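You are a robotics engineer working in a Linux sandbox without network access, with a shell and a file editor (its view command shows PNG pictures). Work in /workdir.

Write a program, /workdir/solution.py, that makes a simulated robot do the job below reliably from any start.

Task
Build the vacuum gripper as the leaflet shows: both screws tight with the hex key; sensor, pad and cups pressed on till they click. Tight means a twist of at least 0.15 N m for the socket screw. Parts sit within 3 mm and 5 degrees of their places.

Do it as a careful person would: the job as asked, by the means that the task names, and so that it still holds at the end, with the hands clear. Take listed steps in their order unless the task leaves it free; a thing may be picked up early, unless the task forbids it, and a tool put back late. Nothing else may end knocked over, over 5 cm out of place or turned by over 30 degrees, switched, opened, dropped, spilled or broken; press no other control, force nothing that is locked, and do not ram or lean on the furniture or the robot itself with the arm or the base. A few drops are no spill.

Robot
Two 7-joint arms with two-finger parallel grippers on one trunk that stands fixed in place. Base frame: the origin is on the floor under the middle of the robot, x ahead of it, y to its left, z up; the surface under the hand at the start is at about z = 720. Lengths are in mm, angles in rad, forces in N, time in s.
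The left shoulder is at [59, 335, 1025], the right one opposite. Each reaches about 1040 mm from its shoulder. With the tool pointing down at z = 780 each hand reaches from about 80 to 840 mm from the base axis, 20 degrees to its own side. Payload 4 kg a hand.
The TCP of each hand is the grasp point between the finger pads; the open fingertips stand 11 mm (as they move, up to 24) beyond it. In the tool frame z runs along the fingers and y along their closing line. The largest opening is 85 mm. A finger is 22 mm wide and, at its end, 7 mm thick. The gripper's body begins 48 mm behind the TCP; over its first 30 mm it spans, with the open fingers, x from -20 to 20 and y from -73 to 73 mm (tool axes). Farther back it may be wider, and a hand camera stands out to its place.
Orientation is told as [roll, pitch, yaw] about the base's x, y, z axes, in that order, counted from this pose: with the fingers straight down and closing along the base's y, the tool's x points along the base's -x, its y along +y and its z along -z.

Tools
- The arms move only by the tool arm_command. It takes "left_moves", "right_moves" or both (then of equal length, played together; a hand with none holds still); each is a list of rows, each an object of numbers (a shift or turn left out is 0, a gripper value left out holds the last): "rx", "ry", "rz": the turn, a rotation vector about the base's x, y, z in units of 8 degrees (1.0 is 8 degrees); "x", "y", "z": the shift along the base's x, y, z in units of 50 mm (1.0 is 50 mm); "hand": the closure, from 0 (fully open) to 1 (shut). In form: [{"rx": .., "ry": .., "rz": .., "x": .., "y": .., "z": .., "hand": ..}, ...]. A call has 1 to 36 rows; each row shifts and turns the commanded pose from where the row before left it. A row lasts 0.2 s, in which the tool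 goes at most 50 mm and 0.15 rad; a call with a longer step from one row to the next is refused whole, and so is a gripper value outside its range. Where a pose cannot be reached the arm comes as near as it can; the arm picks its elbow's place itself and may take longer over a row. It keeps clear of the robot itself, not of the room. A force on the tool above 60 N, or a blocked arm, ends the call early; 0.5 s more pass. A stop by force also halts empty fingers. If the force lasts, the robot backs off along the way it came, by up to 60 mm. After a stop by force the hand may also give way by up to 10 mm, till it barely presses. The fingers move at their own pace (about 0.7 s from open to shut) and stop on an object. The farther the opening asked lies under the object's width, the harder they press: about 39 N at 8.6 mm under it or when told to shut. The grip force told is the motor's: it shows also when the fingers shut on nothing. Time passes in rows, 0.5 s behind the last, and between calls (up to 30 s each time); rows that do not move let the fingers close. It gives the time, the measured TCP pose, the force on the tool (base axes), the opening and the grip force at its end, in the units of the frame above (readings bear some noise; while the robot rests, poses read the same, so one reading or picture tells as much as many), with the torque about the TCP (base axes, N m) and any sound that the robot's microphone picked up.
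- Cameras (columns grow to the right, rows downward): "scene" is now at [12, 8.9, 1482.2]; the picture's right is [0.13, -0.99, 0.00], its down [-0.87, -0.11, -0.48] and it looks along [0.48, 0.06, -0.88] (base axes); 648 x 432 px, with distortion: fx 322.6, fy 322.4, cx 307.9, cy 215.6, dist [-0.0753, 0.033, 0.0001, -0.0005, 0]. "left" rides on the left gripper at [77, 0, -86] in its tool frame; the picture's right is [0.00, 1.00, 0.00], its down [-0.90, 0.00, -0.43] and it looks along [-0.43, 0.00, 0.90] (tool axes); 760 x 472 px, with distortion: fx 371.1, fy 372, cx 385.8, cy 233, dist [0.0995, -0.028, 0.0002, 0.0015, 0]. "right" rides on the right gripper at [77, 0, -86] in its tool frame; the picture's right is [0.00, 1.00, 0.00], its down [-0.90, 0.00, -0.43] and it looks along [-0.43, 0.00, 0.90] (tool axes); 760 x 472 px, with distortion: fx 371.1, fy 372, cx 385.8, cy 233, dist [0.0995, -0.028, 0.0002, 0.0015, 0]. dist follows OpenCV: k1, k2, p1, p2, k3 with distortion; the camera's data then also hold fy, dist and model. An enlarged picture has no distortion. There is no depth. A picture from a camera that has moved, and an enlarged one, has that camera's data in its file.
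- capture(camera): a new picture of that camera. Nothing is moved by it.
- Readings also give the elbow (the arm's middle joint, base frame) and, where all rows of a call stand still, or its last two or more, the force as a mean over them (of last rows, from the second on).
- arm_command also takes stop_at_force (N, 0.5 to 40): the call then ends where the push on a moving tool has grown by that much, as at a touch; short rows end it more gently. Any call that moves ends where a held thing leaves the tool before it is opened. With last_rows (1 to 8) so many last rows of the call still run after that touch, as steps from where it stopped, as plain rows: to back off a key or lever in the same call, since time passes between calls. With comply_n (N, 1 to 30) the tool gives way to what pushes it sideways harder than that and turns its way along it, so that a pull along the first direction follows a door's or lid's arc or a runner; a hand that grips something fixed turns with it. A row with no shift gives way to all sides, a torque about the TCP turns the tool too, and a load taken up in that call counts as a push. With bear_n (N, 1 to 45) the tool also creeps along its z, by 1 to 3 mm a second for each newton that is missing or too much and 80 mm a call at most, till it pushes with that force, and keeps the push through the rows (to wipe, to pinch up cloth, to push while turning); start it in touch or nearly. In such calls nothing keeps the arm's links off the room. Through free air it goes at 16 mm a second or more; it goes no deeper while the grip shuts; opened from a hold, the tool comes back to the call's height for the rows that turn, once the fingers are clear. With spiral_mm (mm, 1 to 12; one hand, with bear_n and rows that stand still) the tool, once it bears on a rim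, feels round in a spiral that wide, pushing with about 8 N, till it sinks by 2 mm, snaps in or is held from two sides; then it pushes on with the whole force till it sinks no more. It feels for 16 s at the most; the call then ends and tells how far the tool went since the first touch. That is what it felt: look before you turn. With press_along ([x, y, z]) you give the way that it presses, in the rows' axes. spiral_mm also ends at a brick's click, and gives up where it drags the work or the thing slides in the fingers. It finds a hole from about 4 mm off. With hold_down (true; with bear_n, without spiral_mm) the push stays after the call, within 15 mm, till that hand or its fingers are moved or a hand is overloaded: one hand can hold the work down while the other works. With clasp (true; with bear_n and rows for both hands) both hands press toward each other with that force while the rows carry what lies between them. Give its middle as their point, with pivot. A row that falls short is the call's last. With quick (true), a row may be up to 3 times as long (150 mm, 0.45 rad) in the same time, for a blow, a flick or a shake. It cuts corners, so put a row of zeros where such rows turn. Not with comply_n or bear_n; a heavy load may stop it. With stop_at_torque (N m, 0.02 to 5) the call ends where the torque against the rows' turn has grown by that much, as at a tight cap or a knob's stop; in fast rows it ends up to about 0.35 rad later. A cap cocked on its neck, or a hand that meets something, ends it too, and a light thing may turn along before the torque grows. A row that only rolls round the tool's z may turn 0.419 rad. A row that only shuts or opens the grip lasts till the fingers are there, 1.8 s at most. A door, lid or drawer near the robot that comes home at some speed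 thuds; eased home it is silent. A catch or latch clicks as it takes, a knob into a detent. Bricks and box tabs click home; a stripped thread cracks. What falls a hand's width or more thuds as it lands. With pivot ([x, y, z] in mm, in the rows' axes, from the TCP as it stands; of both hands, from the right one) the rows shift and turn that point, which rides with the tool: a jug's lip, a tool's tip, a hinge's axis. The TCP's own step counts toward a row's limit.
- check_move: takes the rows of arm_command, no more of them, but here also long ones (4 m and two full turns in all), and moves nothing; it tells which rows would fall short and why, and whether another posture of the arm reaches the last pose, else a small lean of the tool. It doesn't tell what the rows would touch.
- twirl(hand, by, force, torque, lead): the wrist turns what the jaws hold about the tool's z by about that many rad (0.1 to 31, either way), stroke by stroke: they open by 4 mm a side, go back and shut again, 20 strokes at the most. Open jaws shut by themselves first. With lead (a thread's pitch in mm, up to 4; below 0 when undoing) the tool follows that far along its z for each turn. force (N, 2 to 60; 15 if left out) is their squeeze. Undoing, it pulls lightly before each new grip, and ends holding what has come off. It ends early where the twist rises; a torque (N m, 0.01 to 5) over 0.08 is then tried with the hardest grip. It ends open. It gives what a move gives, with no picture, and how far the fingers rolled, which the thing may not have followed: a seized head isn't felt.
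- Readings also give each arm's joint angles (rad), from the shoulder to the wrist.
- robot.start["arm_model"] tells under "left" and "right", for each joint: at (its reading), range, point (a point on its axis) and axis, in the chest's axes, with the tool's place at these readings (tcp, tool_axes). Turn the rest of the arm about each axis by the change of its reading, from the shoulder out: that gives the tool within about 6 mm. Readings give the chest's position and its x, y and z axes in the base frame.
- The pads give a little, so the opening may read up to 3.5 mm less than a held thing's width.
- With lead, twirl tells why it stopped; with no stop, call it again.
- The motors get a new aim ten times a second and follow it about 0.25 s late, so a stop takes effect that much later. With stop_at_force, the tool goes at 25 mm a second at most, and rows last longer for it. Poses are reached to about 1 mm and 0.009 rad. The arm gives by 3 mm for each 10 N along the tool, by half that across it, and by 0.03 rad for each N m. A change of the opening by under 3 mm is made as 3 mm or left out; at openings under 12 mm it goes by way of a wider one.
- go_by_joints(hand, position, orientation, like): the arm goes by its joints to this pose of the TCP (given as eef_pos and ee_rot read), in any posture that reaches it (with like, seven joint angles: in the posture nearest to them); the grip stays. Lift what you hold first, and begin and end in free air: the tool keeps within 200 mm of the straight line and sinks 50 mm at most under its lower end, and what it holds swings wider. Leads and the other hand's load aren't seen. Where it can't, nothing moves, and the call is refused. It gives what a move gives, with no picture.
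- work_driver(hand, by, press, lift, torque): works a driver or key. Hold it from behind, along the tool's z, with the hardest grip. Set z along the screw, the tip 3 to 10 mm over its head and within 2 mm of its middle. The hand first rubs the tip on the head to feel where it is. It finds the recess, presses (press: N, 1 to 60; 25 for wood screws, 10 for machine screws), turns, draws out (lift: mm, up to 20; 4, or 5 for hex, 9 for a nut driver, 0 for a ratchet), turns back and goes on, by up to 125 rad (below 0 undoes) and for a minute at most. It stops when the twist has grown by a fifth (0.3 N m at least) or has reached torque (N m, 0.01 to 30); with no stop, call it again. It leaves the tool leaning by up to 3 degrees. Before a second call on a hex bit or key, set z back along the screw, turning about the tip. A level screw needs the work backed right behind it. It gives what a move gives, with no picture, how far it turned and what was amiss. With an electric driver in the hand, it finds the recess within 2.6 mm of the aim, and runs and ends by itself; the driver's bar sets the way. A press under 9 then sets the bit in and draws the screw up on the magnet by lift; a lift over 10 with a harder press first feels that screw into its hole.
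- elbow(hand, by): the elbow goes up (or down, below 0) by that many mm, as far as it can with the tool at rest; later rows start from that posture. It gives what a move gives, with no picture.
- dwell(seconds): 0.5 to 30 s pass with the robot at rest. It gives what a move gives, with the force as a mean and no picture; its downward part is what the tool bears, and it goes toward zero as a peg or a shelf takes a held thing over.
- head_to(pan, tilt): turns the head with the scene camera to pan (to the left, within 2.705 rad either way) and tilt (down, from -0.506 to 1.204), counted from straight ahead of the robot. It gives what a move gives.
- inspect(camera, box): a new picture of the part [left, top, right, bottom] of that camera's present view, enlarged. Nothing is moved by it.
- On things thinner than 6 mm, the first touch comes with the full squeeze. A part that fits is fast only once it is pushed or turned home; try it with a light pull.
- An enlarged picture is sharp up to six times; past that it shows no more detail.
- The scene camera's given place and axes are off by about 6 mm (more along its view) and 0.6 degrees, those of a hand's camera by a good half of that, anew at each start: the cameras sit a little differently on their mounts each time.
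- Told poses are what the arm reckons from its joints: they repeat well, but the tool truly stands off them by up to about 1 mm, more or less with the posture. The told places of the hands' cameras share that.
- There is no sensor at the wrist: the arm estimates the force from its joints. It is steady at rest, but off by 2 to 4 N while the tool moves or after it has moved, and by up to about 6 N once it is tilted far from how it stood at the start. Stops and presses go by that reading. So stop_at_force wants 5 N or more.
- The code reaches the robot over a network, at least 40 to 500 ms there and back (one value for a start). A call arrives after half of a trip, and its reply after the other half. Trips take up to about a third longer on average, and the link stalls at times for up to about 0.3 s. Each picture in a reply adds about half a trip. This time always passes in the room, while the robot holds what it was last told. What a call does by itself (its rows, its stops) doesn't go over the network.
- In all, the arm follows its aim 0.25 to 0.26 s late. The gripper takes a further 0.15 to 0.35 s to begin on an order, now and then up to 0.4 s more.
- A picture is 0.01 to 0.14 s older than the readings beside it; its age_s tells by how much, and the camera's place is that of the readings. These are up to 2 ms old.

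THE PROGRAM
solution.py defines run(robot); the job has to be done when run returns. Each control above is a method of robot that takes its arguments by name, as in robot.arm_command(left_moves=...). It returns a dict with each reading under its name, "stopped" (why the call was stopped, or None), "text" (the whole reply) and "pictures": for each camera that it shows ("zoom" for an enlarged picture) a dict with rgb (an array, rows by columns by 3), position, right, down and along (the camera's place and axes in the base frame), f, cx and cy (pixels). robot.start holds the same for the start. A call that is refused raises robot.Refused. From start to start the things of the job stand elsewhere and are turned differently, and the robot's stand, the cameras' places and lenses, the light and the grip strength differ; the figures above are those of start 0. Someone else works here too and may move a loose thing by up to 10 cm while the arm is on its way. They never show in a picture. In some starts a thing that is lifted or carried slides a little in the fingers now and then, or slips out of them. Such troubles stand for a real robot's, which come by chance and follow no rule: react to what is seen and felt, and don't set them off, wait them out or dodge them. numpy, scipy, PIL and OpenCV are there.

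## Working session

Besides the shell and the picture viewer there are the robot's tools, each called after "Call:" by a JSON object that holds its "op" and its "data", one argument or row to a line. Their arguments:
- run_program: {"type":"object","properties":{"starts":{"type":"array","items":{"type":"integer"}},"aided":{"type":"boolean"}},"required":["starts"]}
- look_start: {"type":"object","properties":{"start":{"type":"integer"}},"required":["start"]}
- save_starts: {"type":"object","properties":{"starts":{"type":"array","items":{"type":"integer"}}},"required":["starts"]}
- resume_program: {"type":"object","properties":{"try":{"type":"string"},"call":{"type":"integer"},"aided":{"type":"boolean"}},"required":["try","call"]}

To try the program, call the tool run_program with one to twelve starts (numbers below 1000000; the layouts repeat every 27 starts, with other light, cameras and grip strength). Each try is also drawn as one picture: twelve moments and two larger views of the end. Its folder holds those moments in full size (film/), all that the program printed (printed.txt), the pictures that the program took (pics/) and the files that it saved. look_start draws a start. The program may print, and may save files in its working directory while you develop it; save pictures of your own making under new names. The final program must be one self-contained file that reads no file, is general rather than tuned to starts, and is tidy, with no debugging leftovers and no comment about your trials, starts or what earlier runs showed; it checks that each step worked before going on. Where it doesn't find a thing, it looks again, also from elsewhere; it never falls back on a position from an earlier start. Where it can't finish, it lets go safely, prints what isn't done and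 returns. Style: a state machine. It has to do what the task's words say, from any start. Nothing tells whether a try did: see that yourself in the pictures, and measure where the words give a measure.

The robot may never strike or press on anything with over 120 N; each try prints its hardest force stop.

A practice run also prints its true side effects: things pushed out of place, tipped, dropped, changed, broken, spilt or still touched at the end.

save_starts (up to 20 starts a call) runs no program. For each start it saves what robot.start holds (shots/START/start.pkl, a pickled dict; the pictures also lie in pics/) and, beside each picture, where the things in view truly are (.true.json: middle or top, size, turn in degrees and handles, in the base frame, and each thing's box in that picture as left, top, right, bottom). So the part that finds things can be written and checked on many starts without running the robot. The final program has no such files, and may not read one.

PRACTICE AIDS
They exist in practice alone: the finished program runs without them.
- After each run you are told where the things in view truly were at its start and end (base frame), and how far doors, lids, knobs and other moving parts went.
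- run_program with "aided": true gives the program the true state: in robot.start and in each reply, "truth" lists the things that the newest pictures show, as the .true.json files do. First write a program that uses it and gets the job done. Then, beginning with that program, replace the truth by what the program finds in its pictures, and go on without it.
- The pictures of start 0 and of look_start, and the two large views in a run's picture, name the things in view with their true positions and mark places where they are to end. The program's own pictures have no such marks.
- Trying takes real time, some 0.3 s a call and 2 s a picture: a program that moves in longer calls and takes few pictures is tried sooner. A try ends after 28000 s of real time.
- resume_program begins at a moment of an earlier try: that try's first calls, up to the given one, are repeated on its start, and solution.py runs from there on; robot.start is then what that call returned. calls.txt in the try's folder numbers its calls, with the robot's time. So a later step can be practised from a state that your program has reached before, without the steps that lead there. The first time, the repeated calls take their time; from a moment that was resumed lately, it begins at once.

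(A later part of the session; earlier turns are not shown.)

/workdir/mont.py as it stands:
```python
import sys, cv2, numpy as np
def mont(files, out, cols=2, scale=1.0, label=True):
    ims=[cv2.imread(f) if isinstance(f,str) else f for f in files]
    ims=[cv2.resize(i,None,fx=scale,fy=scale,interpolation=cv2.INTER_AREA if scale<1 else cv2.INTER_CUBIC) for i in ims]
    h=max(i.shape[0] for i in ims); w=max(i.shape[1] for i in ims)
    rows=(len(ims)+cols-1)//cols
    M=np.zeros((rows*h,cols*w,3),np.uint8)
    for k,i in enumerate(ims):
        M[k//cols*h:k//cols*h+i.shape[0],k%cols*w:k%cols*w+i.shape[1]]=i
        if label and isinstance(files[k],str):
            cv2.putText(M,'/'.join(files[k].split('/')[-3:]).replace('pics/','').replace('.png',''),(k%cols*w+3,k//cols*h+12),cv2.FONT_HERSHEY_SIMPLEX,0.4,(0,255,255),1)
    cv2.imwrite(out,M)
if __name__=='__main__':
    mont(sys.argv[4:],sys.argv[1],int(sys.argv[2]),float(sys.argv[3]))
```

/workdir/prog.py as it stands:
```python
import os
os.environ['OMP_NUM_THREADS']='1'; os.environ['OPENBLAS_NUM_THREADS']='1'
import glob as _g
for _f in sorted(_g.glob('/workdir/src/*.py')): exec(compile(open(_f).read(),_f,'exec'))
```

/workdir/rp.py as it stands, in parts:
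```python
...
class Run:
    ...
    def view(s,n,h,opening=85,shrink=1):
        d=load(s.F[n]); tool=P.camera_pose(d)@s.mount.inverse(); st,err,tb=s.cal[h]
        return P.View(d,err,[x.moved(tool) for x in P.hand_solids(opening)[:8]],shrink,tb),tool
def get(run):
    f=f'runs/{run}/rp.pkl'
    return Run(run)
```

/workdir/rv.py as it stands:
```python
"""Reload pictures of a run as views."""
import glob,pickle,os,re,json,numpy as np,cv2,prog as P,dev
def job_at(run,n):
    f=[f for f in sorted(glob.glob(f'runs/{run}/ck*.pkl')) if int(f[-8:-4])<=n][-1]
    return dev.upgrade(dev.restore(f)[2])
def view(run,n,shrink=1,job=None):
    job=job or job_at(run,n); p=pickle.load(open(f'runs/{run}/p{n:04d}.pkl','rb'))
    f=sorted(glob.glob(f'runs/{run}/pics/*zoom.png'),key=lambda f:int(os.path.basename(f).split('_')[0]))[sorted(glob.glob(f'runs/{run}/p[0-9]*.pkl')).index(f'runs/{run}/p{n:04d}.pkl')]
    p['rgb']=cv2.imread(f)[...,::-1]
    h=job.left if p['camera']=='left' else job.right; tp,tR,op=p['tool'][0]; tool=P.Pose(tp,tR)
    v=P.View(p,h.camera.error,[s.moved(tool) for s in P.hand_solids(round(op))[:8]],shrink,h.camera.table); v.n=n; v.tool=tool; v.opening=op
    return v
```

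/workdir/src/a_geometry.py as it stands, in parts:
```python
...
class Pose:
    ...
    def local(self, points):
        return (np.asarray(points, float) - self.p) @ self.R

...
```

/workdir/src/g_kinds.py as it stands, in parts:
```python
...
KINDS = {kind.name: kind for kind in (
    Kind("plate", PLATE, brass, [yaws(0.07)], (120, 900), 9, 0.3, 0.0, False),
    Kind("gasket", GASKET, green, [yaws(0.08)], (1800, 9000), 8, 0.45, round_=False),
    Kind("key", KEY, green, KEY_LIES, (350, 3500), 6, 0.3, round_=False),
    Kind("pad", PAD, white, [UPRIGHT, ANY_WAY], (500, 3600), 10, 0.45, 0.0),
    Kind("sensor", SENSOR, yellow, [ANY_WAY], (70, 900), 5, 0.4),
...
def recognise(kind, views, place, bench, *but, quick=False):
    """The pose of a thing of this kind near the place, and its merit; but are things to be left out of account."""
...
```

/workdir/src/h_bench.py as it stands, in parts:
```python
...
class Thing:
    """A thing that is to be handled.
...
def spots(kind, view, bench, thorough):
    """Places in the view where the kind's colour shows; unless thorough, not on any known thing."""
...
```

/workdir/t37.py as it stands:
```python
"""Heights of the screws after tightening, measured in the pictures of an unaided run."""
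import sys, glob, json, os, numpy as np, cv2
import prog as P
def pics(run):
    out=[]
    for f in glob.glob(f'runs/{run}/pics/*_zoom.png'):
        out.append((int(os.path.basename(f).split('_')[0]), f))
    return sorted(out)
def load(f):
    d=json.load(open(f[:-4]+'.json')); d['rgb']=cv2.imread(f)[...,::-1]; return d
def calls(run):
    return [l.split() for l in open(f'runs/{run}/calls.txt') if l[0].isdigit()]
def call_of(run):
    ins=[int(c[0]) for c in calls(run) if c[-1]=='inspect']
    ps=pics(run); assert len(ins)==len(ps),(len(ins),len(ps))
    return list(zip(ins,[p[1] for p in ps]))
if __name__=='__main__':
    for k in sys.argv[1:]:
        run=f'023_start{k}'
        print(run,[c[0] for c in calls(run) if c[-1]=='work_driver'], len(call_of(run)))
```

```bash
cd /workdir && cat src/e_view.py src/f_fit.py
```

```text
# ---------------------------------------------------------------------------------------------
# Pictures
# ---------------------------------------------------------------------------------------------

def camera_pose(picture):
    return Pose(picture["position"], np.array([picture["right"], picture["down"], picture["along"]]).T)


def misplacement(error):
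    """The pose that a vector of three shifts and three turns (at a lever of 200 mm) stands for."""
    return Pose(error[:3], turn(error[3:] / 200))


class View:
    """A picture without distortion, with its camera and the hand's solids.

    table is the table's colour as this camera shows it; all colours are judged against it.
    """

    def __init__(self, picture, error=np.zeros(6), hand=(), shrink=1, table=np.full(3, 100.0)):
        rgb = cv2.resize(np.float32(picture["rgb"]), None, fx=1 / shrink, fy=1 / shrink, interpolation=cv2.INTER_AREA)
        self.f = picture["f"] / shrink
        self.centre = (np.array([picture["cx"], picture["cy"]]) + 0.5) / shrink - 0.5
        self.size = np.array(rgb.shape[1::-1])
        self.told = camera_pose(picture)
        self.pose = self.told @ misplacement(error)
        self.hand = list(hand)
        soft, table = cv2.GaussianBlur(rgb, (0, 0), 0.8), np.float32(table)
        self.colours = soft[::4, ::4].copy()
        self.tone = np.sqrt(soft * 100 / table[1] + 4)
        red, self.light, blue = cv2.split(np.log(soft + 6) - np.log(table + 6))
        self.redness, self.blueness = red - self.light, blue - self.light

    def project(self, points):
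        c = self.pose.local(points)
        return c[..., :2] / np.maximum(c[..., 2:], 1) * self.f + self.centre

    def rays(self, pixels):
        flat = (np.asarray(pixels, float) - self.centre) / self.f
        return unit(np.concatenate([flat, np.ones_like(flat[..., :1])], -1) @ self.pose.R.T)

    def on_level(self, pixels, z):
        rays = self.rays(pixels)
        return self.pose.p + rays * (z - self.pose.p[2]) / rays[..., 2:]

    def scale(self, point):
        """Pixels per mm at this point."""
        return self.f / self.pose.local(point)[2]

    def inside(self, pixels, border=3):
        return ((pixels > border) & (pixels < self.size - 1 - border)).all(-1)

    def cover(self, solids, grow=0.0):
        """The mask of the pixels on which these solids lie."""
        mask = np.zeros(self.light.shape, np.uint8)
        for solid in solids:
            corners = solid.corners(grow)
            if self.pose.local(corners)[:, 2].min() < 20:
                corners = Solid(solid.pose, solid.half + grow, solid.round).skin(15)
                corners = corners[self.pose.local(corners)[:, 2] > 20]
            if len(corners):
                cv2.fillConvexPoly(mask, cv2.convexHull(np.int32(self.project(corners) * 4)), 1, shift=2)
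        return mask > 0


def sample(image, pixels):
    """The image's values at a two-dimensional array of pixel places."""
    return cv2.remap(image, np.float32(pixels), None, cv2.INTER_LINEAR, borderMode=cv2.BORDER_REPLICATE)


class Camera:
    """The camera of one hand; error is how it sits off its told place, table is the table's colour in it."""

    def __init__(self, arm):
        picture = arm.robot.start["pictures"][arm.name]
        self.arm = arm
        self.mount = arm.pose.inverse() @ camera_pose(picture)
        self.f, self.centre = picture["f"], np.array([picture["cx"], picture["cy"]])
        self.size = np.array(picture["rgb"].shape[1::-1])
        self.error, self.table = np.zeros(6), np.full(3, 100.0)

    def shoot(self, point, field, shrink=1):
        """An enlarged picture that is centred on the point and about field mm high there."""
        self.arm.rest()
        tool = self.arm.pose
        c = (tool @ self.mount @ misplacement(self.error)).local(point)
        flat = c[:2] / c[2]
        middle = self.centre + self.f * flat * (1 + 0.1 * flat @ flat)
        half = self.size / 2 * np.clip(self.f * field / c[2] / self.size[1], 1 / 6, 1)
        middle = np.clip(middle, half, self.size - half)
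        reply = self.arm.robot.inspect(camera=self.arm.name, box=[int(x) for x in (*middle - half, *middle + half)])
        hand = [s.moved(tool) for s in hand_solids(round(self.arm.opening))[:8]]
        return View(reply["pictures"]["zoom"], self.error, hand, shrink, self.table)

    def vantages(self, point, sights, distance):
        """For each line of sight, the best tool pose to look at the point from, and its cost."""
        lean, twist = (a.ravel() for a in np.meshgrid(np.arange(-0.1, 0.65, 0.1), np.arange(-1.8, 1.81, 0.3)))
        R = self.arm.leaning(point, lean, twist)
        turned = Rotation.from_matrix(R @ self.arm.pose.R.T).magnitude()
        found = []
        for sight in sights:
            p = point - distance * sight - R @ self.mount.p
            c = sight @ (R @ self.mount.R)
            right, down = c[:, 0] / c[:, 2], c[:, 1] / c[:, 2]
            cost = (self.arm.strain(p, R) + (right / 0.4) ** 4 + ((down + 0.18) / 0.2) ** 4 + 0.5 * turned
                    + np.linalg.norm(p - self.arm.pose.p, axis=1) / 500)
            best = cost.argmin()
            found.append((cost[best], Pose(p[best], R[best])))
        return found


def sight_lines(slant, count=12):
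    """Lines of sight that slant from straight down toward all sides."""
    return [np.sin(slant) * heading(a) - np.cos(slant) * UP for a in np.arange(count) * 2 * np.pi / count]


# ---------------------------------------------------------------------------------------------
# Fitting a thing's edges to pictures
# ---------------------------------------------------------------------------------------------

class Shot:
    """A view that is made ready for one thing near a given place.

    tint tells for each pixel how much it looks like that thing; screens are solids that may hide it.
    """

    def __init__(self, view, place, radius, tint=None, screens=(), tint_edges=0.0):
        self.view, self.tint = view, tint
        self.tone = np.dstack([view.tone, tint * tint_edges]).astype(np.float32) if tint_edges else view.tone
        way = place + np.linspace(0, 1, 30)[:, None] * (view.pose.p - place)
        fingers = [Solid(s.pose, s.half + 0.9, s.round) for s in view.hand]
        screens = [s for s in [*screens, *fingers] if Obstacles([s]).gap(way, radius + 9) < radius + 8]
        self.screens = Obstacles(screens) if screens else None

    def shows(self, points):
        shown = self.view.inside(self.view.project(points))
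        return shown & ~self.screens.hide(points, self.view.pose.p) if self.screens else shown

    def edges(self, shape, pose):
        """The shape's edges in the view: points in the room, their pixels, and their normals in the picture."""
        edges = shape.outline(pose.local(self.view.pose.p))
        edges = edges[self.shows(pose(edges[:, :3]))]
        points = pose(edges[:, :3])
        pixels = self.view.project(points)
        along = unit(self.view.project(points + 0.1 * edges[:, 3:6] @ pose.R.T) - pixels)
        return points, pixels, along[:, ::-1] * [-1, 1]

    def tinted(self, shape, pose):
        """How much the picture looks like the thing where its coloured body should show (None if hidden)."""
        points = pose(shape.core)
        points = points[self.shows(points)]
        return float(sample(self.tint, self.view.project(points)[None]).mean()) if len(points) > 5 else None

    def spill(self, shape, pose):
        """The share of the thing's colour that lies just outside its outline."""
        solids = [solid.moved(pose) for solid in shape.solids]
        near = self.tint * self.view.cover(solids, 4.0)
        return float(near[~self.view.cover(solids, 0.5)].sum() / (near.sum() + 1))


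def nearest_edges(tone, pixels, normals, span):
    """For each pixel: how far along its normal the picture's edge lies, and how clear that edge is (0 to 1)."""
    steps = np.arange(-np.ceil(span) - 1.5, np.ceil(span) + 1.6, 0.5)
    across = pixels[:, None] + normals[:, None] * steps[:, None]
    along = (normals[:, ::-1] * [-1, 1])[:, None]
    left, middle, right = (sample(tone, across + k * along) for k in (-1.5, 0, 1.5))
    profile = (left + middle + right) / 3
    slope = np.linalg.norm(profile[:, 2:] - profile[:, :-2], axis=2)
    slant = np.linalg.norm(left - right, axis=2)[:, 1:-1] / 3
    peak = (slope[:, 1:-1] >= slope[:, 2:]) & (slope[:, 1:-1] > slope[:, :-2])
    clear = np.clip(slope - slant, 0, None)[:, 1:-1] * peak
    best = (np.sqrt(clear) * np.exp(-0.5 * (steps[2:-2] / span) ** 2)).argmax(1)
    row = np.arange(len(best))
    a, b, c = slope[row, best], slope[row, best + 1], slope[row, best + 2]
    offset = steps[best + 2] + 0.5 * np.clip(0.5 * (a - c) / (a - 2 * b + c - 1e-6), -1, 1)
    return offset, np.clip((clear[row, best] - 0.06) / 0.2, 0, 1)


def fit(shape, pose, shots, spans, slack, frame=np.eye(3), error=None):
    """Moves the pose till the shape's edges lie on those in the shots.

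    spans: how far (mm) edges are looked for, round by round. slack: how far the pose may be off,
    as three shifts and three turns along the frame's axes. If a camera error is given, it is
    fitted too, in place. Returns the pose, the share of its visible edges that were found, and their number.
    """
    slack = np.r_[slack, [4.0] * 6] if error is not None else np.array(slack, float)
    moved = np.zeros(len(slack))
    found = count = 0
    for span in [*spans, None]:
        middle = pose(shape.middle)
        rows, offsets, weights = [np.zeros((0, len(slack)))], [[]], [[]]
        for shot in shots:
            points, pixels, normals = shot.edges(shape, pose)
            if len(points) == 0:
                continue
            view, scale = shot.view, shot.view.scale(middle)
            offset, clear = nearest_edges(shot.tone, pixels, normals, max((span or 0.4) * scale, 1.5))
            if span is None:
                found += (clear * (abs(offset) < max(0.4 * scale, 1.0))).sum()
                count += len(points)
                continue
            c = view.pose.local(points)
            n = np.c_[normals, -(normals * c[:, :2]).sum(1) / c[:, 2]] * (view.f / scale) / c[:, 2:]
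            room = n @ view.pose.R.T
            columns = [room @ frame, np.cross(points - middle, room) @ frame]
            rows.append(np.hstack(columns + ([] if error is None else [-n, np.cross(n, c) / 200])))
            offsets.append(offset / scale)
            weights.append(clear)
        if span is None:
            return pose, found / max(count, 1), count
        J, r, clear = np.vstack(rows) * slack, np.concatenate(offsets), np.concatenate(weights)
        step = np.zeros(len(slack))
        for _ in range(4):
            w = clear / (1 + ((r - J @ step) / (0.1 + span / 3)) ** 2) / (0.4 + span / 3) ** 2
            step = np.linalg.solve(J.T @ (w[:, None] * J) + np.eye(len(slack)), J.T @ (w * r) - moved)
        moved += step
        step = step * slack
        R = turn(frame @ step[3:6]) @ pose.R
        pose = Pose(middle + frame @ step[:3] - R @ shape.middle, R)
        if error is not None:
            error += step[6:]
            for shot in shots:
                shot.view.pose = shot.view.told @ misplacement(error)


def edge_directions(tone, blur):
    """Two maps that tell the direction of edges (as a doubled angle), with strong and faint ones alike."""
    gx, gy = cv2.Sobel(tone, cv2.CV_32F, 1, 0, scale=1 / 8), cv2.Sobel(tone, cv2.CV_32F, 0, 1, scale=1 / 8)
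    xx, yy, xy = (gx * gx).sum(2), (gy * gy).sum(2), (gx * gy).sum(2)
    return [cv2.GaussianBlur(m / (xx + yy + 0.06), (0, 0), blur) for m in (xx - yy, 2 * xy)]


def guesses(shape, shots, middle, attitudes, radius, height):
    """Tries the shape in each attitude all round the given middle; gives (score, pose), the best first."""
    cell = max(0.7, shape.radius / 45)
    ticks = np.arange(-radius, radius + 0.1, max(cell * 1.3, radius / 16))
    grid = np.stack(np.meshgrid(ticks, ticks, np.arange(-height, height + 0.1, 2.2 * cell)), -1).reshape(-1, 3)
    half = int((shape.radius + 4) / cell)
    wide = half + int(np.hypot(radius * 1.42, height) / cell) + 2
    scores = np.zeros((len(attitudes), len(grid)))
    for shot in shots:
        view = shot.view
        zoom, centre = view.scale(middle) * cell, view.project(middle)
        patch = centre + zoom * np.stack(np.meshgrid(*[np.arange(-wide, wide + 1)] * 2), -1)
        nearer = np.linalg.norm(middle - view.pose.p) - shape.middle[2]
        shown = shot.shows((view.pose.p + view.rays(patch) * nearer).reshape(-1, 3)).reshape(patch.shape[:2])
        maps = edge_directions(shot.tone, zoom) + ([] if shot.tint is None else [shot.tint])
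        maps = [np.float32(sample(m, patch) * shown) for m in maps]
        shifts = ((view.project(middle + grid) - centre) / zoom + wide - half)[:, None]
        for k, R in enumerate(attitudes):
            pose = Pose(middle - R @ shape.middle, R)
            edges = shape.outline(pose.local(view.pose.p))
            pixels = view.project(pose(edges[:, :3]))
            along = unit(view.project(pose(edges[:, :3] + 0.1 * edges[:, 3:6])) - pixels)
            at = tuple(np.clip(np.int32((pixels - centre) / zoom + half + 0.5), 0, 2 * half).T[::-1])
            kernels = np.zeros((3, 2 * half + 1, 2 * half + 1), np.float32)
            np.add.at(kernels[0], at, (along[:, 1] ** 2 - along[:, 0] ** 2) / len(pixels))
            np.add.at(kernels[1], at, -2 * along[:, 0] * along[:, 1] / len(pixels))
            if shot.tint is not None:
                for solid in shape.coloured:
                    corners = (view.project(pose(solid.corners())) - centre) / zoom + half
                    cv2.fillConvexPoly(kernels[2], cv2.convexHull(np.int32(corners * 4)), 1, shift=2)
                rim = cv2.dilate(kernels[2], np.ones((7, 7))) - kernels[2]
                kernels[2] = 0.6 * (kernels[2] / kernels[2].sum() - rim / rim.sum())
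            match = sum(cv2.matchTemplate(m, kernel, cv2.TM_CCORR) for m, kernel in zip(maps, kernels))
            scores[k] += sample(match, shifts)[:, 0] / len(shots)
    best = [(s.max(), Pose(middle + grid[s.argmax()] - R @ shape.middle, R)) for s, R in zip(scores, attitudes)]
    return sorted(best, key=lambda guess: -guess[0])
```

```bash
cd /workdir && cat rp.py t42.py mock.py | head -150; nproc; free -g | head -2; df -h /workdir | tail -1
```

```text
"""Offline replay helpers for unaided runs: bench, calibration, views with the hand."""
from t37 import *
import pickle
class Run:
    def __init__(s,run):
        s.run=run; s.L=call_of(run); s.F=dict(s.L)
        d0={c:json.load(open(f'runs/{run}/pics/000_{c}.json')) for c in ('left','right')}
        v=P.View(load(s.L[0][1])); st=P.find_stand(v); lf,_=P.find_leaflet(v,st)
        s.cal={}
        for h,sl in (('right',slice(1,7)),('left',slice(7,13))):
            vs=[P.View(load(f)) for n,f in s.L[sl]]
            tb=P.table_colour(vs); st,err,share=P.calibrate(vs,st); s.cal[h]=(st,err,tb)
        s.bench=P.Bench(st,lf)
        s.mount=P.Pose((77,0,-86),np.array([[0,1,0],[-np.cos(.445),0,-np.sin(.445)],[-np.sin(.445),0,np.cos(.445)]]).T)
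    def view(s,n,h,opening=85,shrink=1):
        d=load(s.F[n]); tool=P.camera_pose(d)@s.mount.inverse(); st,err,tb=s.cal[h]
        return P.View(d,err,[x.moved(tool) for x in P.hand_solids(opening)[:8]],shrink,tb),tool
def get(run):
    f=f'runs/{run}/rp.pkl'
    return Run(run)
from rp import *
from mont import mont
np.set_printoptions(precision=1,suppress=True)
ims=[]
for run,ns in (('024_start4036',(696,699,708,748)),('024_start135009',(710,713,721,766))):
  R=get(run); kind=P.KINDS['sensor']; sh=kind.shape
  for n in ns:
    v,tool=R.view(n,'right',15,2); cl=tool.R[:,1]
    mid0=v.pose.p+v.rays(v.size/2)*1; 
    # middle: on the centre ray, nearest to the finger tips
    ray=v.rays(v.size/2); c=v.pose.p+ray*((tool((0,0,24))-v.pose.p)@ray)
    shots=kind.shots([v],c,[]); out=[]
    for a in np.arange(-0.4,0.41,0.05):
        Rm=P.turn(a*cl); g=P.guesses(sh,shots,c,[Rm],10,12)[0][1]
        p=P.fit(sh,g,shots,[2]+P.SPANS,[2,2,2,0,0,0])[0]
        out.append((P.merit(kind,p,shots),a,p))
    print(run[9:],n,'lean %.0f'%np.degrees(P.angle(tool.axis,-P.UP)),'sight-vs-vertical %.0f'%np.degrees(P.angle(ray,-P.UP)),' '.join('%.0f:%.2f'%(np.degrees(a),m) for m,a,p in out))
    m,a,p=max(out,key=lambda o:o[0]); print('    best origin in tool',tool.local(p.p),'tip xy off ring',(p.p-R.cal['right'][0]((0,-53,0)))[:2])
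    im=np.uint8(255*(cv2.imread(R.F[n])/255.)**0.6)
    for q in shots[0].edges(sh,p)[1]: cv2.circle(im,tuple(np.int32(q*2+1)),1,(0,0,255),-1)
    im=im[60:400,210:550].copy(); cv2.putText(im,f'{run[9:]}:{n} {np.degrees(a):.0f}',(5,25),0,0.7,(0,255,255),2); ims.append(im)
mont(ims,'v/b.png',4,1)
"""Ideal kinematic robot with blind vision, to exercise code paths."""
from rv import *
import sys,os,random
from scipy.spatial.transform import Rotation
run,n,seed=sys.argv[1],int(sys.argv[2]),int(sys.argv[3]); random.seed(seed); pf=float(sys.argv[4])
class Fake:
    class Refused(Exception): pass
    def rep(s,**k): return dict(s.r,stopped=k.get('stopped'),text=k.get('text',''),turned=12.)
    def arm_command(s,stop_at_force=None,**k):
        for h in ('left','right'):
            rows=k.get(h+'_moves',[])
            if stop_at_force and random.random()<pf: rows=rows[:len(rows)//2]
            for row in rows:
                s.r[h+'_eef_pos']=list(np.array(s.r[h+'_eef_pos'])+50*np.array([row.get(a,0) for a in 'xyz']))
                s.r[h+'_ee_rot']=list((Rotation.from_rotvec(np.radians(8)*np.array([row.get(a,0) for a in ('rx','ry','rz')]))*Rotation.from_euler('xyz',s.r[h+'_ee_rot'])).as_euler('xyz'))
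                if 'hand' in row:
                    H=getattr(job,h); w=85*(1-row['hand']); s.r[h+'_opening']=job.take.hold.width-1 if job.take and abs(w-(job.take.hold.width-job.take.hold.squeeze))<.1 and w<s.r[h+'_opening'] and random.random()>pf/2 else w; s.r[h+'_grip_force']=30
                if getattr(job,h).held and random.random()<pf/60: s.r[h+'_opening']=0; return s.rep(stopped='the held thing left the tool')
        return s.rep(text='heard: snap' if s.r['left_opening']*s.r['right_opening']==0 and random.random()>pf*3 else '')
    def dwell(s,**k): return s.rep()
    def elbow(s,**k): return s.rep()
    def work_driver(s,**k):
        x=random.random()
        if x<pf: return s.rep(stopped='no recess')
        if x<0.6: return s.rep()
        s.r['right_eef_pos']=[*s.r['right_eef_pos'][:2],873]; return s.rep(stopped='the twist has grown')
    def inspect(s,camera,box):
        h=getattr(job,camera); c=h.arm.pose@h.camera.mount; z=760/(box[2]-box[0])
        return dict(text='',pictures=dict(zoom=dict(rgb=np.random.randint(90,100,(472,760,3)),position=c.p,right=c.R[:,0],down=c.R[:,1],along=c.R[:,2],f=371*z,cx=(386-box[0])*z,cy=(233-box[1])*z)))
F=Fake(); dev.S.rb=dev.Robot.__new__(dev.Robot); dev.S.rb._r=F; dev.S.rb.Refused=F.Refused
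job=job_at(run,n); F.r=dict(job.left.arm.reply); F.r.update({k:v for k,v in job.right.arm.reply.items() if k.startswith('right')})
os.makedirs('/tmp/mock',exist_ok=True); os.chdir('/tmp/mock'); dev.S.log=open('log.txt','w'); dev.S.job=job
refit=P.Hand.refit
def rf(h,thing,pose,*a,**k):
    refit(h,thing,pose,*a,**k); return pose,0.9 if random.random()>pf or (thing is h.held and thing.kind.big) else 0.1
P.Hand.refit=rf
def rec(kind,views,place,bench,*but,quick=False): return (but[0].pose,0.9) if but else (None,0)
P.recognise=rec
P.Arm.raise_elbow=lambda a:None
dev.install(); job.find_bench=job.choose; job.run()
2
               total        used        free      shared  buff/cache   available
Mem:               3           0           3           0           0           3
/dev/vda        252G  9.7G   72G  12% /
```

```bash
cd /workdir && cat t37.py && cat runs/024_start4036/printed.txt && cat > t45.py <<'EOF'
from rp import *
from mont import mont
R=get('024_start4036')
ns=[n for n,f in R.L if 745<=n<=860]
print(ns)
ims=[]
for n in ns[:16]:
    im=cv2.imread(R.F[n]); cv2.putText(im,str(n),(5,40),0,1.4,(0,255,255),3); ims.append(im)
mont(ims,'v/b.png',4,0.5)
EOF
python3 t45.py; sed -n 745,790p runs/024_start4036/calls.txt | cut -c1-110
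```

```text
"""Heights of the screws after tightening, measured in the pictures of an unaided run."""
import sys, glob, json, os, numpy as np, cv2
import prog as P
def pics(run):
    out=[]
    for f in glob.glob(f'runs/{run}/pics/*_zoom.png'):
        out.append((int(os.path.basename(f).split('_')[0]), f))
    return sorted(out)
def load(f):
    d=json.load(open(f[:-4]+'.json')); d['rgb']=cv2.imread(f)[...,::-1]; return d
def calls(run):
    return [l.split() for l in open(f'runs/{run}/calls.txt') if l[0].isdigit()]
def call_of(run):
    ins=[int(c[0]) for c in calls(run) if c[-1]=='inspect']
    ps=pics(run); assert len(ins)==len(ps),(len(ins),len(ps))
    return list(zip(ins,[p[1] for p in ps]))
if __name__=='__main__':
    for k in sys.argv[1:]:
        run=f'023_start{k}'
        print(run,[c[0] for c in calls(run) if c[-1]=='work_driver'], len(call_of(run)))
insert: the sensor does not go into its place
The gripper is built.
[748, 749, 762, 765, 768, 771, 774, 777, 780, 783, 786, 789, 792, 796, 799, 802, 805, 808, 811, 814, 817, 820, 824, 827, 830, 833, 836, 840, 843, 846, 849, 852, 855, 858]
745 1663.6 s arm_command
746 1664.8 s arm_command
747 1665.8 s dwell
748 1665.9 s inspect
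749 1666.0 s inspect
750 1667.7 s arm_command
751 1668.7 s arm_command
752 1669.6 s arm_command
753 1671.1 s arm_command
754 1672.2 s arm_command
755 1673.3 s dwell
756 1675.7 s arm_command
757 1676.8 s arm_command
758 1678.0 s arm_command
759 1679.3 s arm_command
760 1681.0 s arm_command
761 1682.0 s dwell
762 1682.1 s inspect
763 1684.1 s arm_command
764 1685.2 s dwell
765 1685.2 s inspect
766 1688.2 s arm_command
767 1689.3 s dwell
768 1689.3 s inspect
769 1690.8 s arm_command
770 1691.9 s dwell
771 1692.0 s inspect
772 1693.7 s arm_command
773 1694.7 s dwell
774 1694.8 s inspect
775 1697.3 s arm_command
776 1698.3 s dwell
777 1698.4 s inspect
778 1701.3 s arm_command
779 1702.4 s dwell
780 1702.5 s inspect
781 1705.8 s arm_command
782 1706.9 s dwell
783 1707.0 s inspect
784 1710.1 s arm_command
785 1711.2 s dwell
786 1711.2 s inspect
787 1714.5 s arm_command
788 1715.6 s dwell
789 1715.6 s inspect
790 1719.2 s arm_command
```

View /workdir/v/b.png

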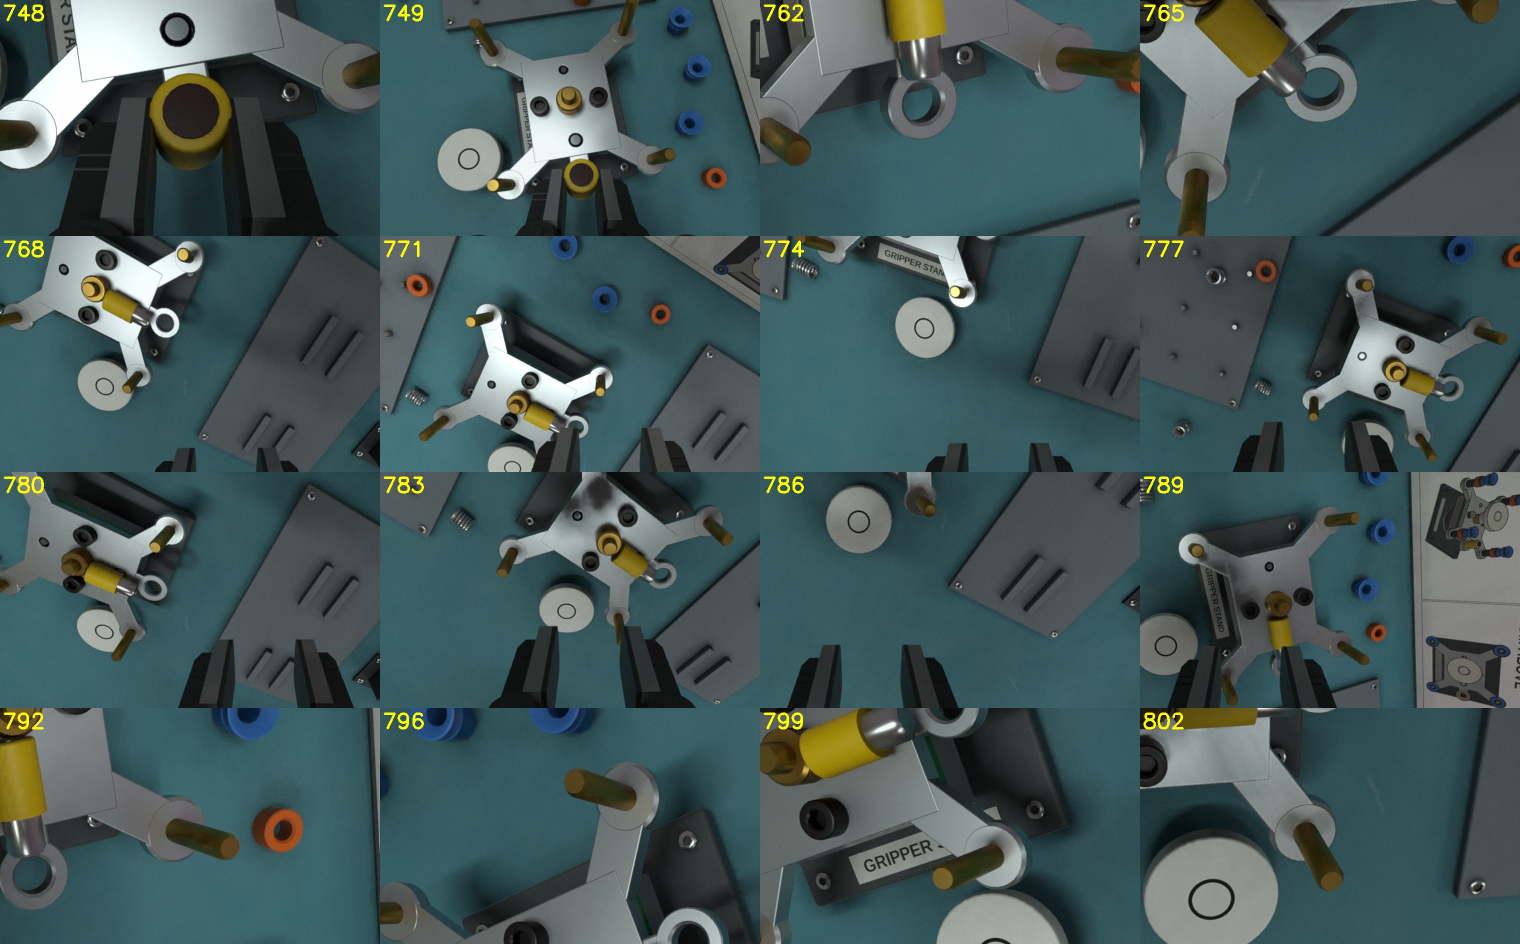

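```bash
cd /workdir && cat > t45.py <<'EOF'
from rp import *
from mont import mont
np.set_printoptions(precision=1,suppress=True)
R=get('024_start4036'); b=R.bench; st=R.cal['right'][0]; b.stand=st; pl=st+P.UP*P.PLATE_LEVEL
for s in (P.GASKET_SEAT,P.PLATE_SEAT,*P.SCREW_SEATS):
    t=P.Thing(s.kind,s.pose(pl)+(-P.SCREW_TRAVEL*P.UP if s in P.SCREW_SEATS else 0)); t.seat=s; b.things.append(t)
k=P.KINDS['sensor']; ims=[]
for n in (768,771,777,780,783,789):
    v,tool=R.view(n,'right',40)
    for th in (False,True):
        for place in P.spots(k,v,b,th):
            pose,val=P.recognise(k,[v],place,b,quick=True)
            print(n,th,st.local(place),'%.2f'%val,pose and (st.local(pose(k.shape.middle)),'%.0f'%np.degrees(pose.tilt)))
    im=cv2.imread(R.F[n]); m=k.colour(v,1.5)>0.5; im[m]=(0,0,255); ims.append(im)
mont(ims,'v/b.png',3,0.66)
EOF
python3 t45.py; cat src/c_shapes.py | sed -n 1,140p
```

```text
768 True [ 50.8 -51.1  99. ] 0.09 (array([ 51.3, -54. ,  94.2]), '5')
768 True [-43.1  41.5  85. ] 0.06 (array([-42.4,  41.8,  78.5]), '161')
768 True [-41.3 -52.   95. ] 0.12 (array([-35.4, -53.4,  90.1]), '159')
771 True [54.2 45.6 99. ] 0.05 (array([50.5, 44.6, 97.3]), '111')
771 True [ 54.4 -47.5  99. ] 0.07 (array([ 56.1, -38.5, 103.1]), '147')
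771 True [-39.7  45.6  87. ] 0.07 (array([-32.6,  57.8,  95.5]), '89')
777 True [ 50.  -40.4  89. ] 0.11 (array([ 54.5, -34.1,  96.5]), '124')
777 True [-43.1 -41.2  85. ] 0.05 (array([-38.3, -43.5,  94.1]), '122')
780 True [ 58.3 -52.4  93. ] 0.09 (array([ 63.2, -52.5,  85.2]), '21')
780 True [-36.4 -51.5  81. ] 0.14 (array([-32.3, -38.2,  90.5]), '89')
783 True [ 51.  -40.1  89. ] 0.06 (array([ 53.5, -42.4,  95. ]), '54')
783 True [-41.2  51.5  89. ] 0.09 (array([-35.8,  51.4,  84.6]), '156')
783 True [-41.7 -41.3  81. ] 0.14 (array([-31.3, -50.9,  82.6]), '89')
789 True [40.6 51.1 87. ] 0.09 (array([39.3, 46.8, 84.8]), '128')
789 True [-51.2  50.9  99. ] 0.02 (array([-52.1,  51.7,  92.5]), '179')
789 True [ 41.9 -41.5  87. ] 0.34 (array([ 32.8, -51.7,  87.8]), '89')
789 True [-50.8 -40.3  91. ] 0.11 (array([-54.4, -42.6,  89.5]), '157')
# ---------------------------------------------------------------------------------------------
# The things. Each has its own frame: z is up once it is mounted, and starts at its underside.
# ---------------------------------------------------------------------------------------------

def circle(x, y, z, r, count=None, sunk=0.0):
    """Points and tangents of a level circle; sunk is how far it lies under the face that it is seen through."""
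    a = np.linspace(0, 2 * np.pi, count or int(np.clip(4 * r, 14, 48)), endpoint=False)
    c, s, o = np.cos(a), np.sin(a), 0 * a
    return np.stack([x + r * c, y + r * s, z + o, -s, c, o, sunk + o], 1)


def line(a, b, count=10):
    """Points and tangents of a straight edge."""
    a, b = np.array(a, float), np.array(b, float)
    t = (np.arange(count)[:, None] + 0.5) / count
    return np.hstack([a + t * (b - a), np.tile([*unit(b - a), 0], (count, 1))])


def rectangle(z, hx, hy, count=14):
    corners = [(hx, hy, z), (-hx, hy, z), (-hx, -hy, z), (hx, -hy, z)]
    return np.vstack([line(corners[i - 1], corners[i], count) for i in range(4)])


def silhouette(corners, eye):
    """Points and tangents of the outline of a convex body."""
    R = turn(swing(UP, corners.mean(0) - eye))
    seen = (corners - eye) @ R
    ring = corners[cv2.convexHull(np.float32(seen[:, :2] / seen[:, 2:]), returnPoints=False).ravel()]
    return [line(a, b, int(1 + np.linalg.norm(b - a) / 3)) for a, b in zip(ring, np.roll(ring, 1, 0))]


def bevelled(solid, bevel):
    """The corners of a box with bevelled edges."""
    return np.vstack([Solid(solid.pose, solid.half - bevel * (1 - axis)).corners() for axis in np.eye(3)])


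class Shape:
    """A thing's solids, sharp edges, round flanks as (x, y, r0, z0, r1, z1) and the corners of a convex part."""

    def __init__(self, solids, edges, flanks=(), coloured=None, opaque=None, convex=None, middle=0.5):
        self.solids, self.edges, self.flanks, self.convex = solids, np.vstack(edges), flanks, convex
        self.coloured, self.opaque = coloured or solids, Obstacles(opaque or solids)
        self.height = max(s.corners()[:, 2].max() for s in solids)
        self.middle = UP * self.height * middle
        self.skin = np.vstack([s.skin(max(3.5, s.half.max() / 5)) for s in solids])
        self.core = np.vstack([Solid(s.pose, s.half * 0.8, s.round).skin(max(3.0, s.half.max() / 3))
                               for s in self.coloured])
        self.radius = max(np.linalg.norm(s.corners() - self.middle, axis=1).max() for s in solids)

    def outline(self, eye):
        """Points and tangents of the edges that are seen from the eye (given in the thing's frame)."""
        edges = [self.edges]
        for x, y, r0, z0, r1, z1 in self.flanks:
            cos = (r0 + (r1 - r0) * (eye[2] - z0) / (z1 - z0)) / np.hypot(eye[0] - x, eye[1] - y)
            if abs(cos) < 1:
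                for side in (1, -1):
                    out = heading(np.arctan2(eye[1] - y, eye[0] - x) + side * np.arccos(cos))
                    edges.append(line([x, y, z0] + r0 * out, [x, y, z1] + r1 * out, int(min(2 + (z1 - z0) / 2, 10))))
        edges = np.vstack(edges)
        edges = edges[~self.opaque.hide(edges[:, :3] + edges[:, 6:] * UP, eye)]
        return edges if self.convex is None else np.vstack([edges, *silhouette(self.convex, eye)])


def lathe(profile, rims, coloured=slice(None)):
    """A round thing from its profile and its sharp rims, both as (radius, z) from below."""
    flanks = [(0, 0, *a, *b) for a, b in zip(profile, profile[1:]) if b[1] > a[1]]
    solids = []
    for _, _, r0, z0, r1, z1 in flanks:
        ticks = np.linspace(0, 1, int(np.ceil(abs(r1 - r0) / 1.7)) + 1 + (r0 == r1))
        solids += [post(0, 0, z0 + a * (z1 - z0), z0 + b * (z1 - z0),
                        r0 + (r1 - r0) * (a + b) / 2 - abs(r1 - r0) * (b - a) / 4)
                   for a, b in zip(ticks, ticks[1:])]
    edges = [circle(0, 0, z, r, None, *sunk) for r, z, *sunk in rims]
    return Shape(solids, edges, [f for f in flanks if f[5] - f[3] > 1.5], solids[coloured])


CORNERS = [(1, 1), (1, -1), (-1, 1), (-1, -1)]
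STEMS = [(50.0 * a, 50.0 * b) for a, b in CORNERS]
SCREW_HOLES = [(21.0, 0.0), (-21.0, 0.0)]
SENSOR_HOLE = (0.0, -53.0)


def flange_holes(z):
    return [circle(x, y, z, 4.5) for x, y in SCREW_HOLES] + [circle(0, 27, z, 3.5), circle(0, -27, z, 5)]


STAND = Shape(
    [box(0, 0, 0, 8, 50, 60), post(0, 0, 8, 29, 22), box(0, 0, 29, 45, 31, 38),
     post(0, 27, 45, 57, 3), post(0, -27, 45, 57, 4.5)],
    [rectangle(45, 31, 38), circle(0, 27, 57, 2), circle(0, -27, 57, 3.5)]
    + [circle(x, y, 45, 4.15, 20) for x, y in SCREW_HOLES] + [circle(40.7 * a, 50.6 * b, 9, 3.4) for a, b in CORNERS],
    [(0, 27, 3, 46, 3, 55), (0, -27, 4.5, 46, 4.5, 55)])

BRASSWORK = [post(0, 0, 8, 18, 9), post(0, 0, 18, 28, 5)] + [post(x, y, 7.6, 41, 4) for x, y in STEMS]

PLATE = Shape(
    [box(0, 0, 0, 8, 31, 38), post(*SENSOR_HOLE, 0, 8, 12), *BRASSWORK]
    + [solid for x, y in STEMS for solid in (box(0.72 * x, 0.72 * y, 0, 7.6, 20, 7.5, np.arctan2(y, x)),
                                             post(x, y, 0, 7.6, 11))],
    flange_holes(8) + [circle(*SENSOR_HOLE, 8, 6.2), circle(*SENSOR_HOLE, 8, 12), circle(0, 0, 28, 4),
                       line((31, -20, 8), (31, 20, 8)), line((-31, -20, 8), (-31, 20, 8)),
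                       line((-20, 38, 8), (20, 38, 8))]
    + [circle(x, y, z, r, 18) for x, y in STEMS for z, r in ((41, 3), (7.5, 11))],
    [(0, 0, 9, 9, 9, 17), (0, 0, 5, 20, 5, 27)] + [(x, y, 4, 10, 4, 39) for x, y in STEMS], BRASSWORK)

GASKET = Shape([box(0, 0, 0, 4, 31, 38)], flange_holes(4) + [rectangle(4, 31, 38)])

HANDLE = box(0, 0, 86, 106, 35, 8)
KEY = Shape([HANDLE, post(0, 0, 0, 76, 3.3), post(0, 0, 76, 86, 6)], [circle(0, 0, 0, 3.2, 8)],
            [(0, 0, 3.2, 1, 3.2, 35), (0, 0, 3.2, 35, 3.2, 70)], [HANDLE], convex=bevelled(HANDLE, 4), middle=0.75)

KEY_TIP = lathe([(3.2, 0), (3.2, 10)], [(3.2, 0)])
SCREW = lathe([(3, 0), (4, 1.3), (4, 22), (6.5, 22), (6.5, 30)], [(2.8, 0), (6.5, 22), (6.4, 29.8)])
SENSOR = lathe([(4.5, 0), (6, 1.5), (6, 12), (8, 12), (8, 34)],
               [(4.5, 0), (8, 12), (7.8, 33.7), (5.4, 34.2)], slice(2, 3))
PAD = lathe([(11, 0), (11, 11.5), (24, 18), (26, 18), (26, 27)],
            [(11, 0.3), (26, 18.3), (26, 26.5), (8.9, 27), (7.6, 27)])
COLLAR = lathe([(9, 0), (9, 10)], [(9, 0.4), (9, 9.6), (4.3, 0.8, -0.8), (4.3, 9.2, 0.8)])
CUP = lathe([(7.5, 0), (7.5, 9), (9.8, 11.4), (7.5, 14), (11, 18.7)],
            [(7.5, 0.4), (4.15, 0.8, -0.8), (9.8, 11.4), (11, 18.5), (4.85, 15.2, 3.5)])
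SPRING = Shape([post(0, 0, 0, 16, 7)], [circle(0, 0, z, r, 30) for z in (0.4, 15.6) for r in (5.3, 6.8)],
               [(0, 0, 6.8, 1, 6.8, 15)], opaque=[post(0, 0, 0.4, 15.6, 6.8)])

LEAFLET = Shape([box(0, 0, 0, 297, 0.3, 210)],
                [line((0, a, b), (0, c, d), 25) for a, b, c, d in
                 ((-210, 0, 210, 0), (210, 0, 210, 297), (210, 297, -210, 297), (-210, 297, -210, 0))])

PEGS = [(x, y) for x in (-75, -25, 25) for y in (140, 190, 240, 290)] + [(80, 255)]
BASES = [box(0, 215, 0, 6, 110, 100), box(5, -200, 0, 6, 115, 70), box(-20, -375, 0, 6, 23, 75), STAND.solids[0]]
BOLTS = [post(b.pose.p[0] + i * (b.half[0] - inset), b.pose.p[1] + j * (b.half[1] - inset), 6, b.half[2] * 2 + 1.5, 3.5)
         for b, inset in zip(BASES, (6, 6, 6, 9.3)) for i, j in CORNERS]
FITTINGS = (BOLTS + [post(x, y, 6, 13.5, 3) for x, y in PEGS]
            + [box(x, y, 6, 14, 25, 4) for x in (45, -70) for y in (-185, -215)])
SOCKET = post(80, 175, 6, 20, 13)
RACK = box(-20, -375, 6, 36, 13, 60)
STAND_LABEL = box(-40, 0, 8, 8.1, 6.5, 36)
KEY_HOME = Pose((-20, -420, 3))
PEGS_AND_HOLES = np.array([*STEMS, *SCREW_HOLES, SENSOR_HOLE, (0, 0), (0, 27), (0, -27),
                           *PEGS, SOCKET.pose.p[:2], KEY_HOME.p[:2]])
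```

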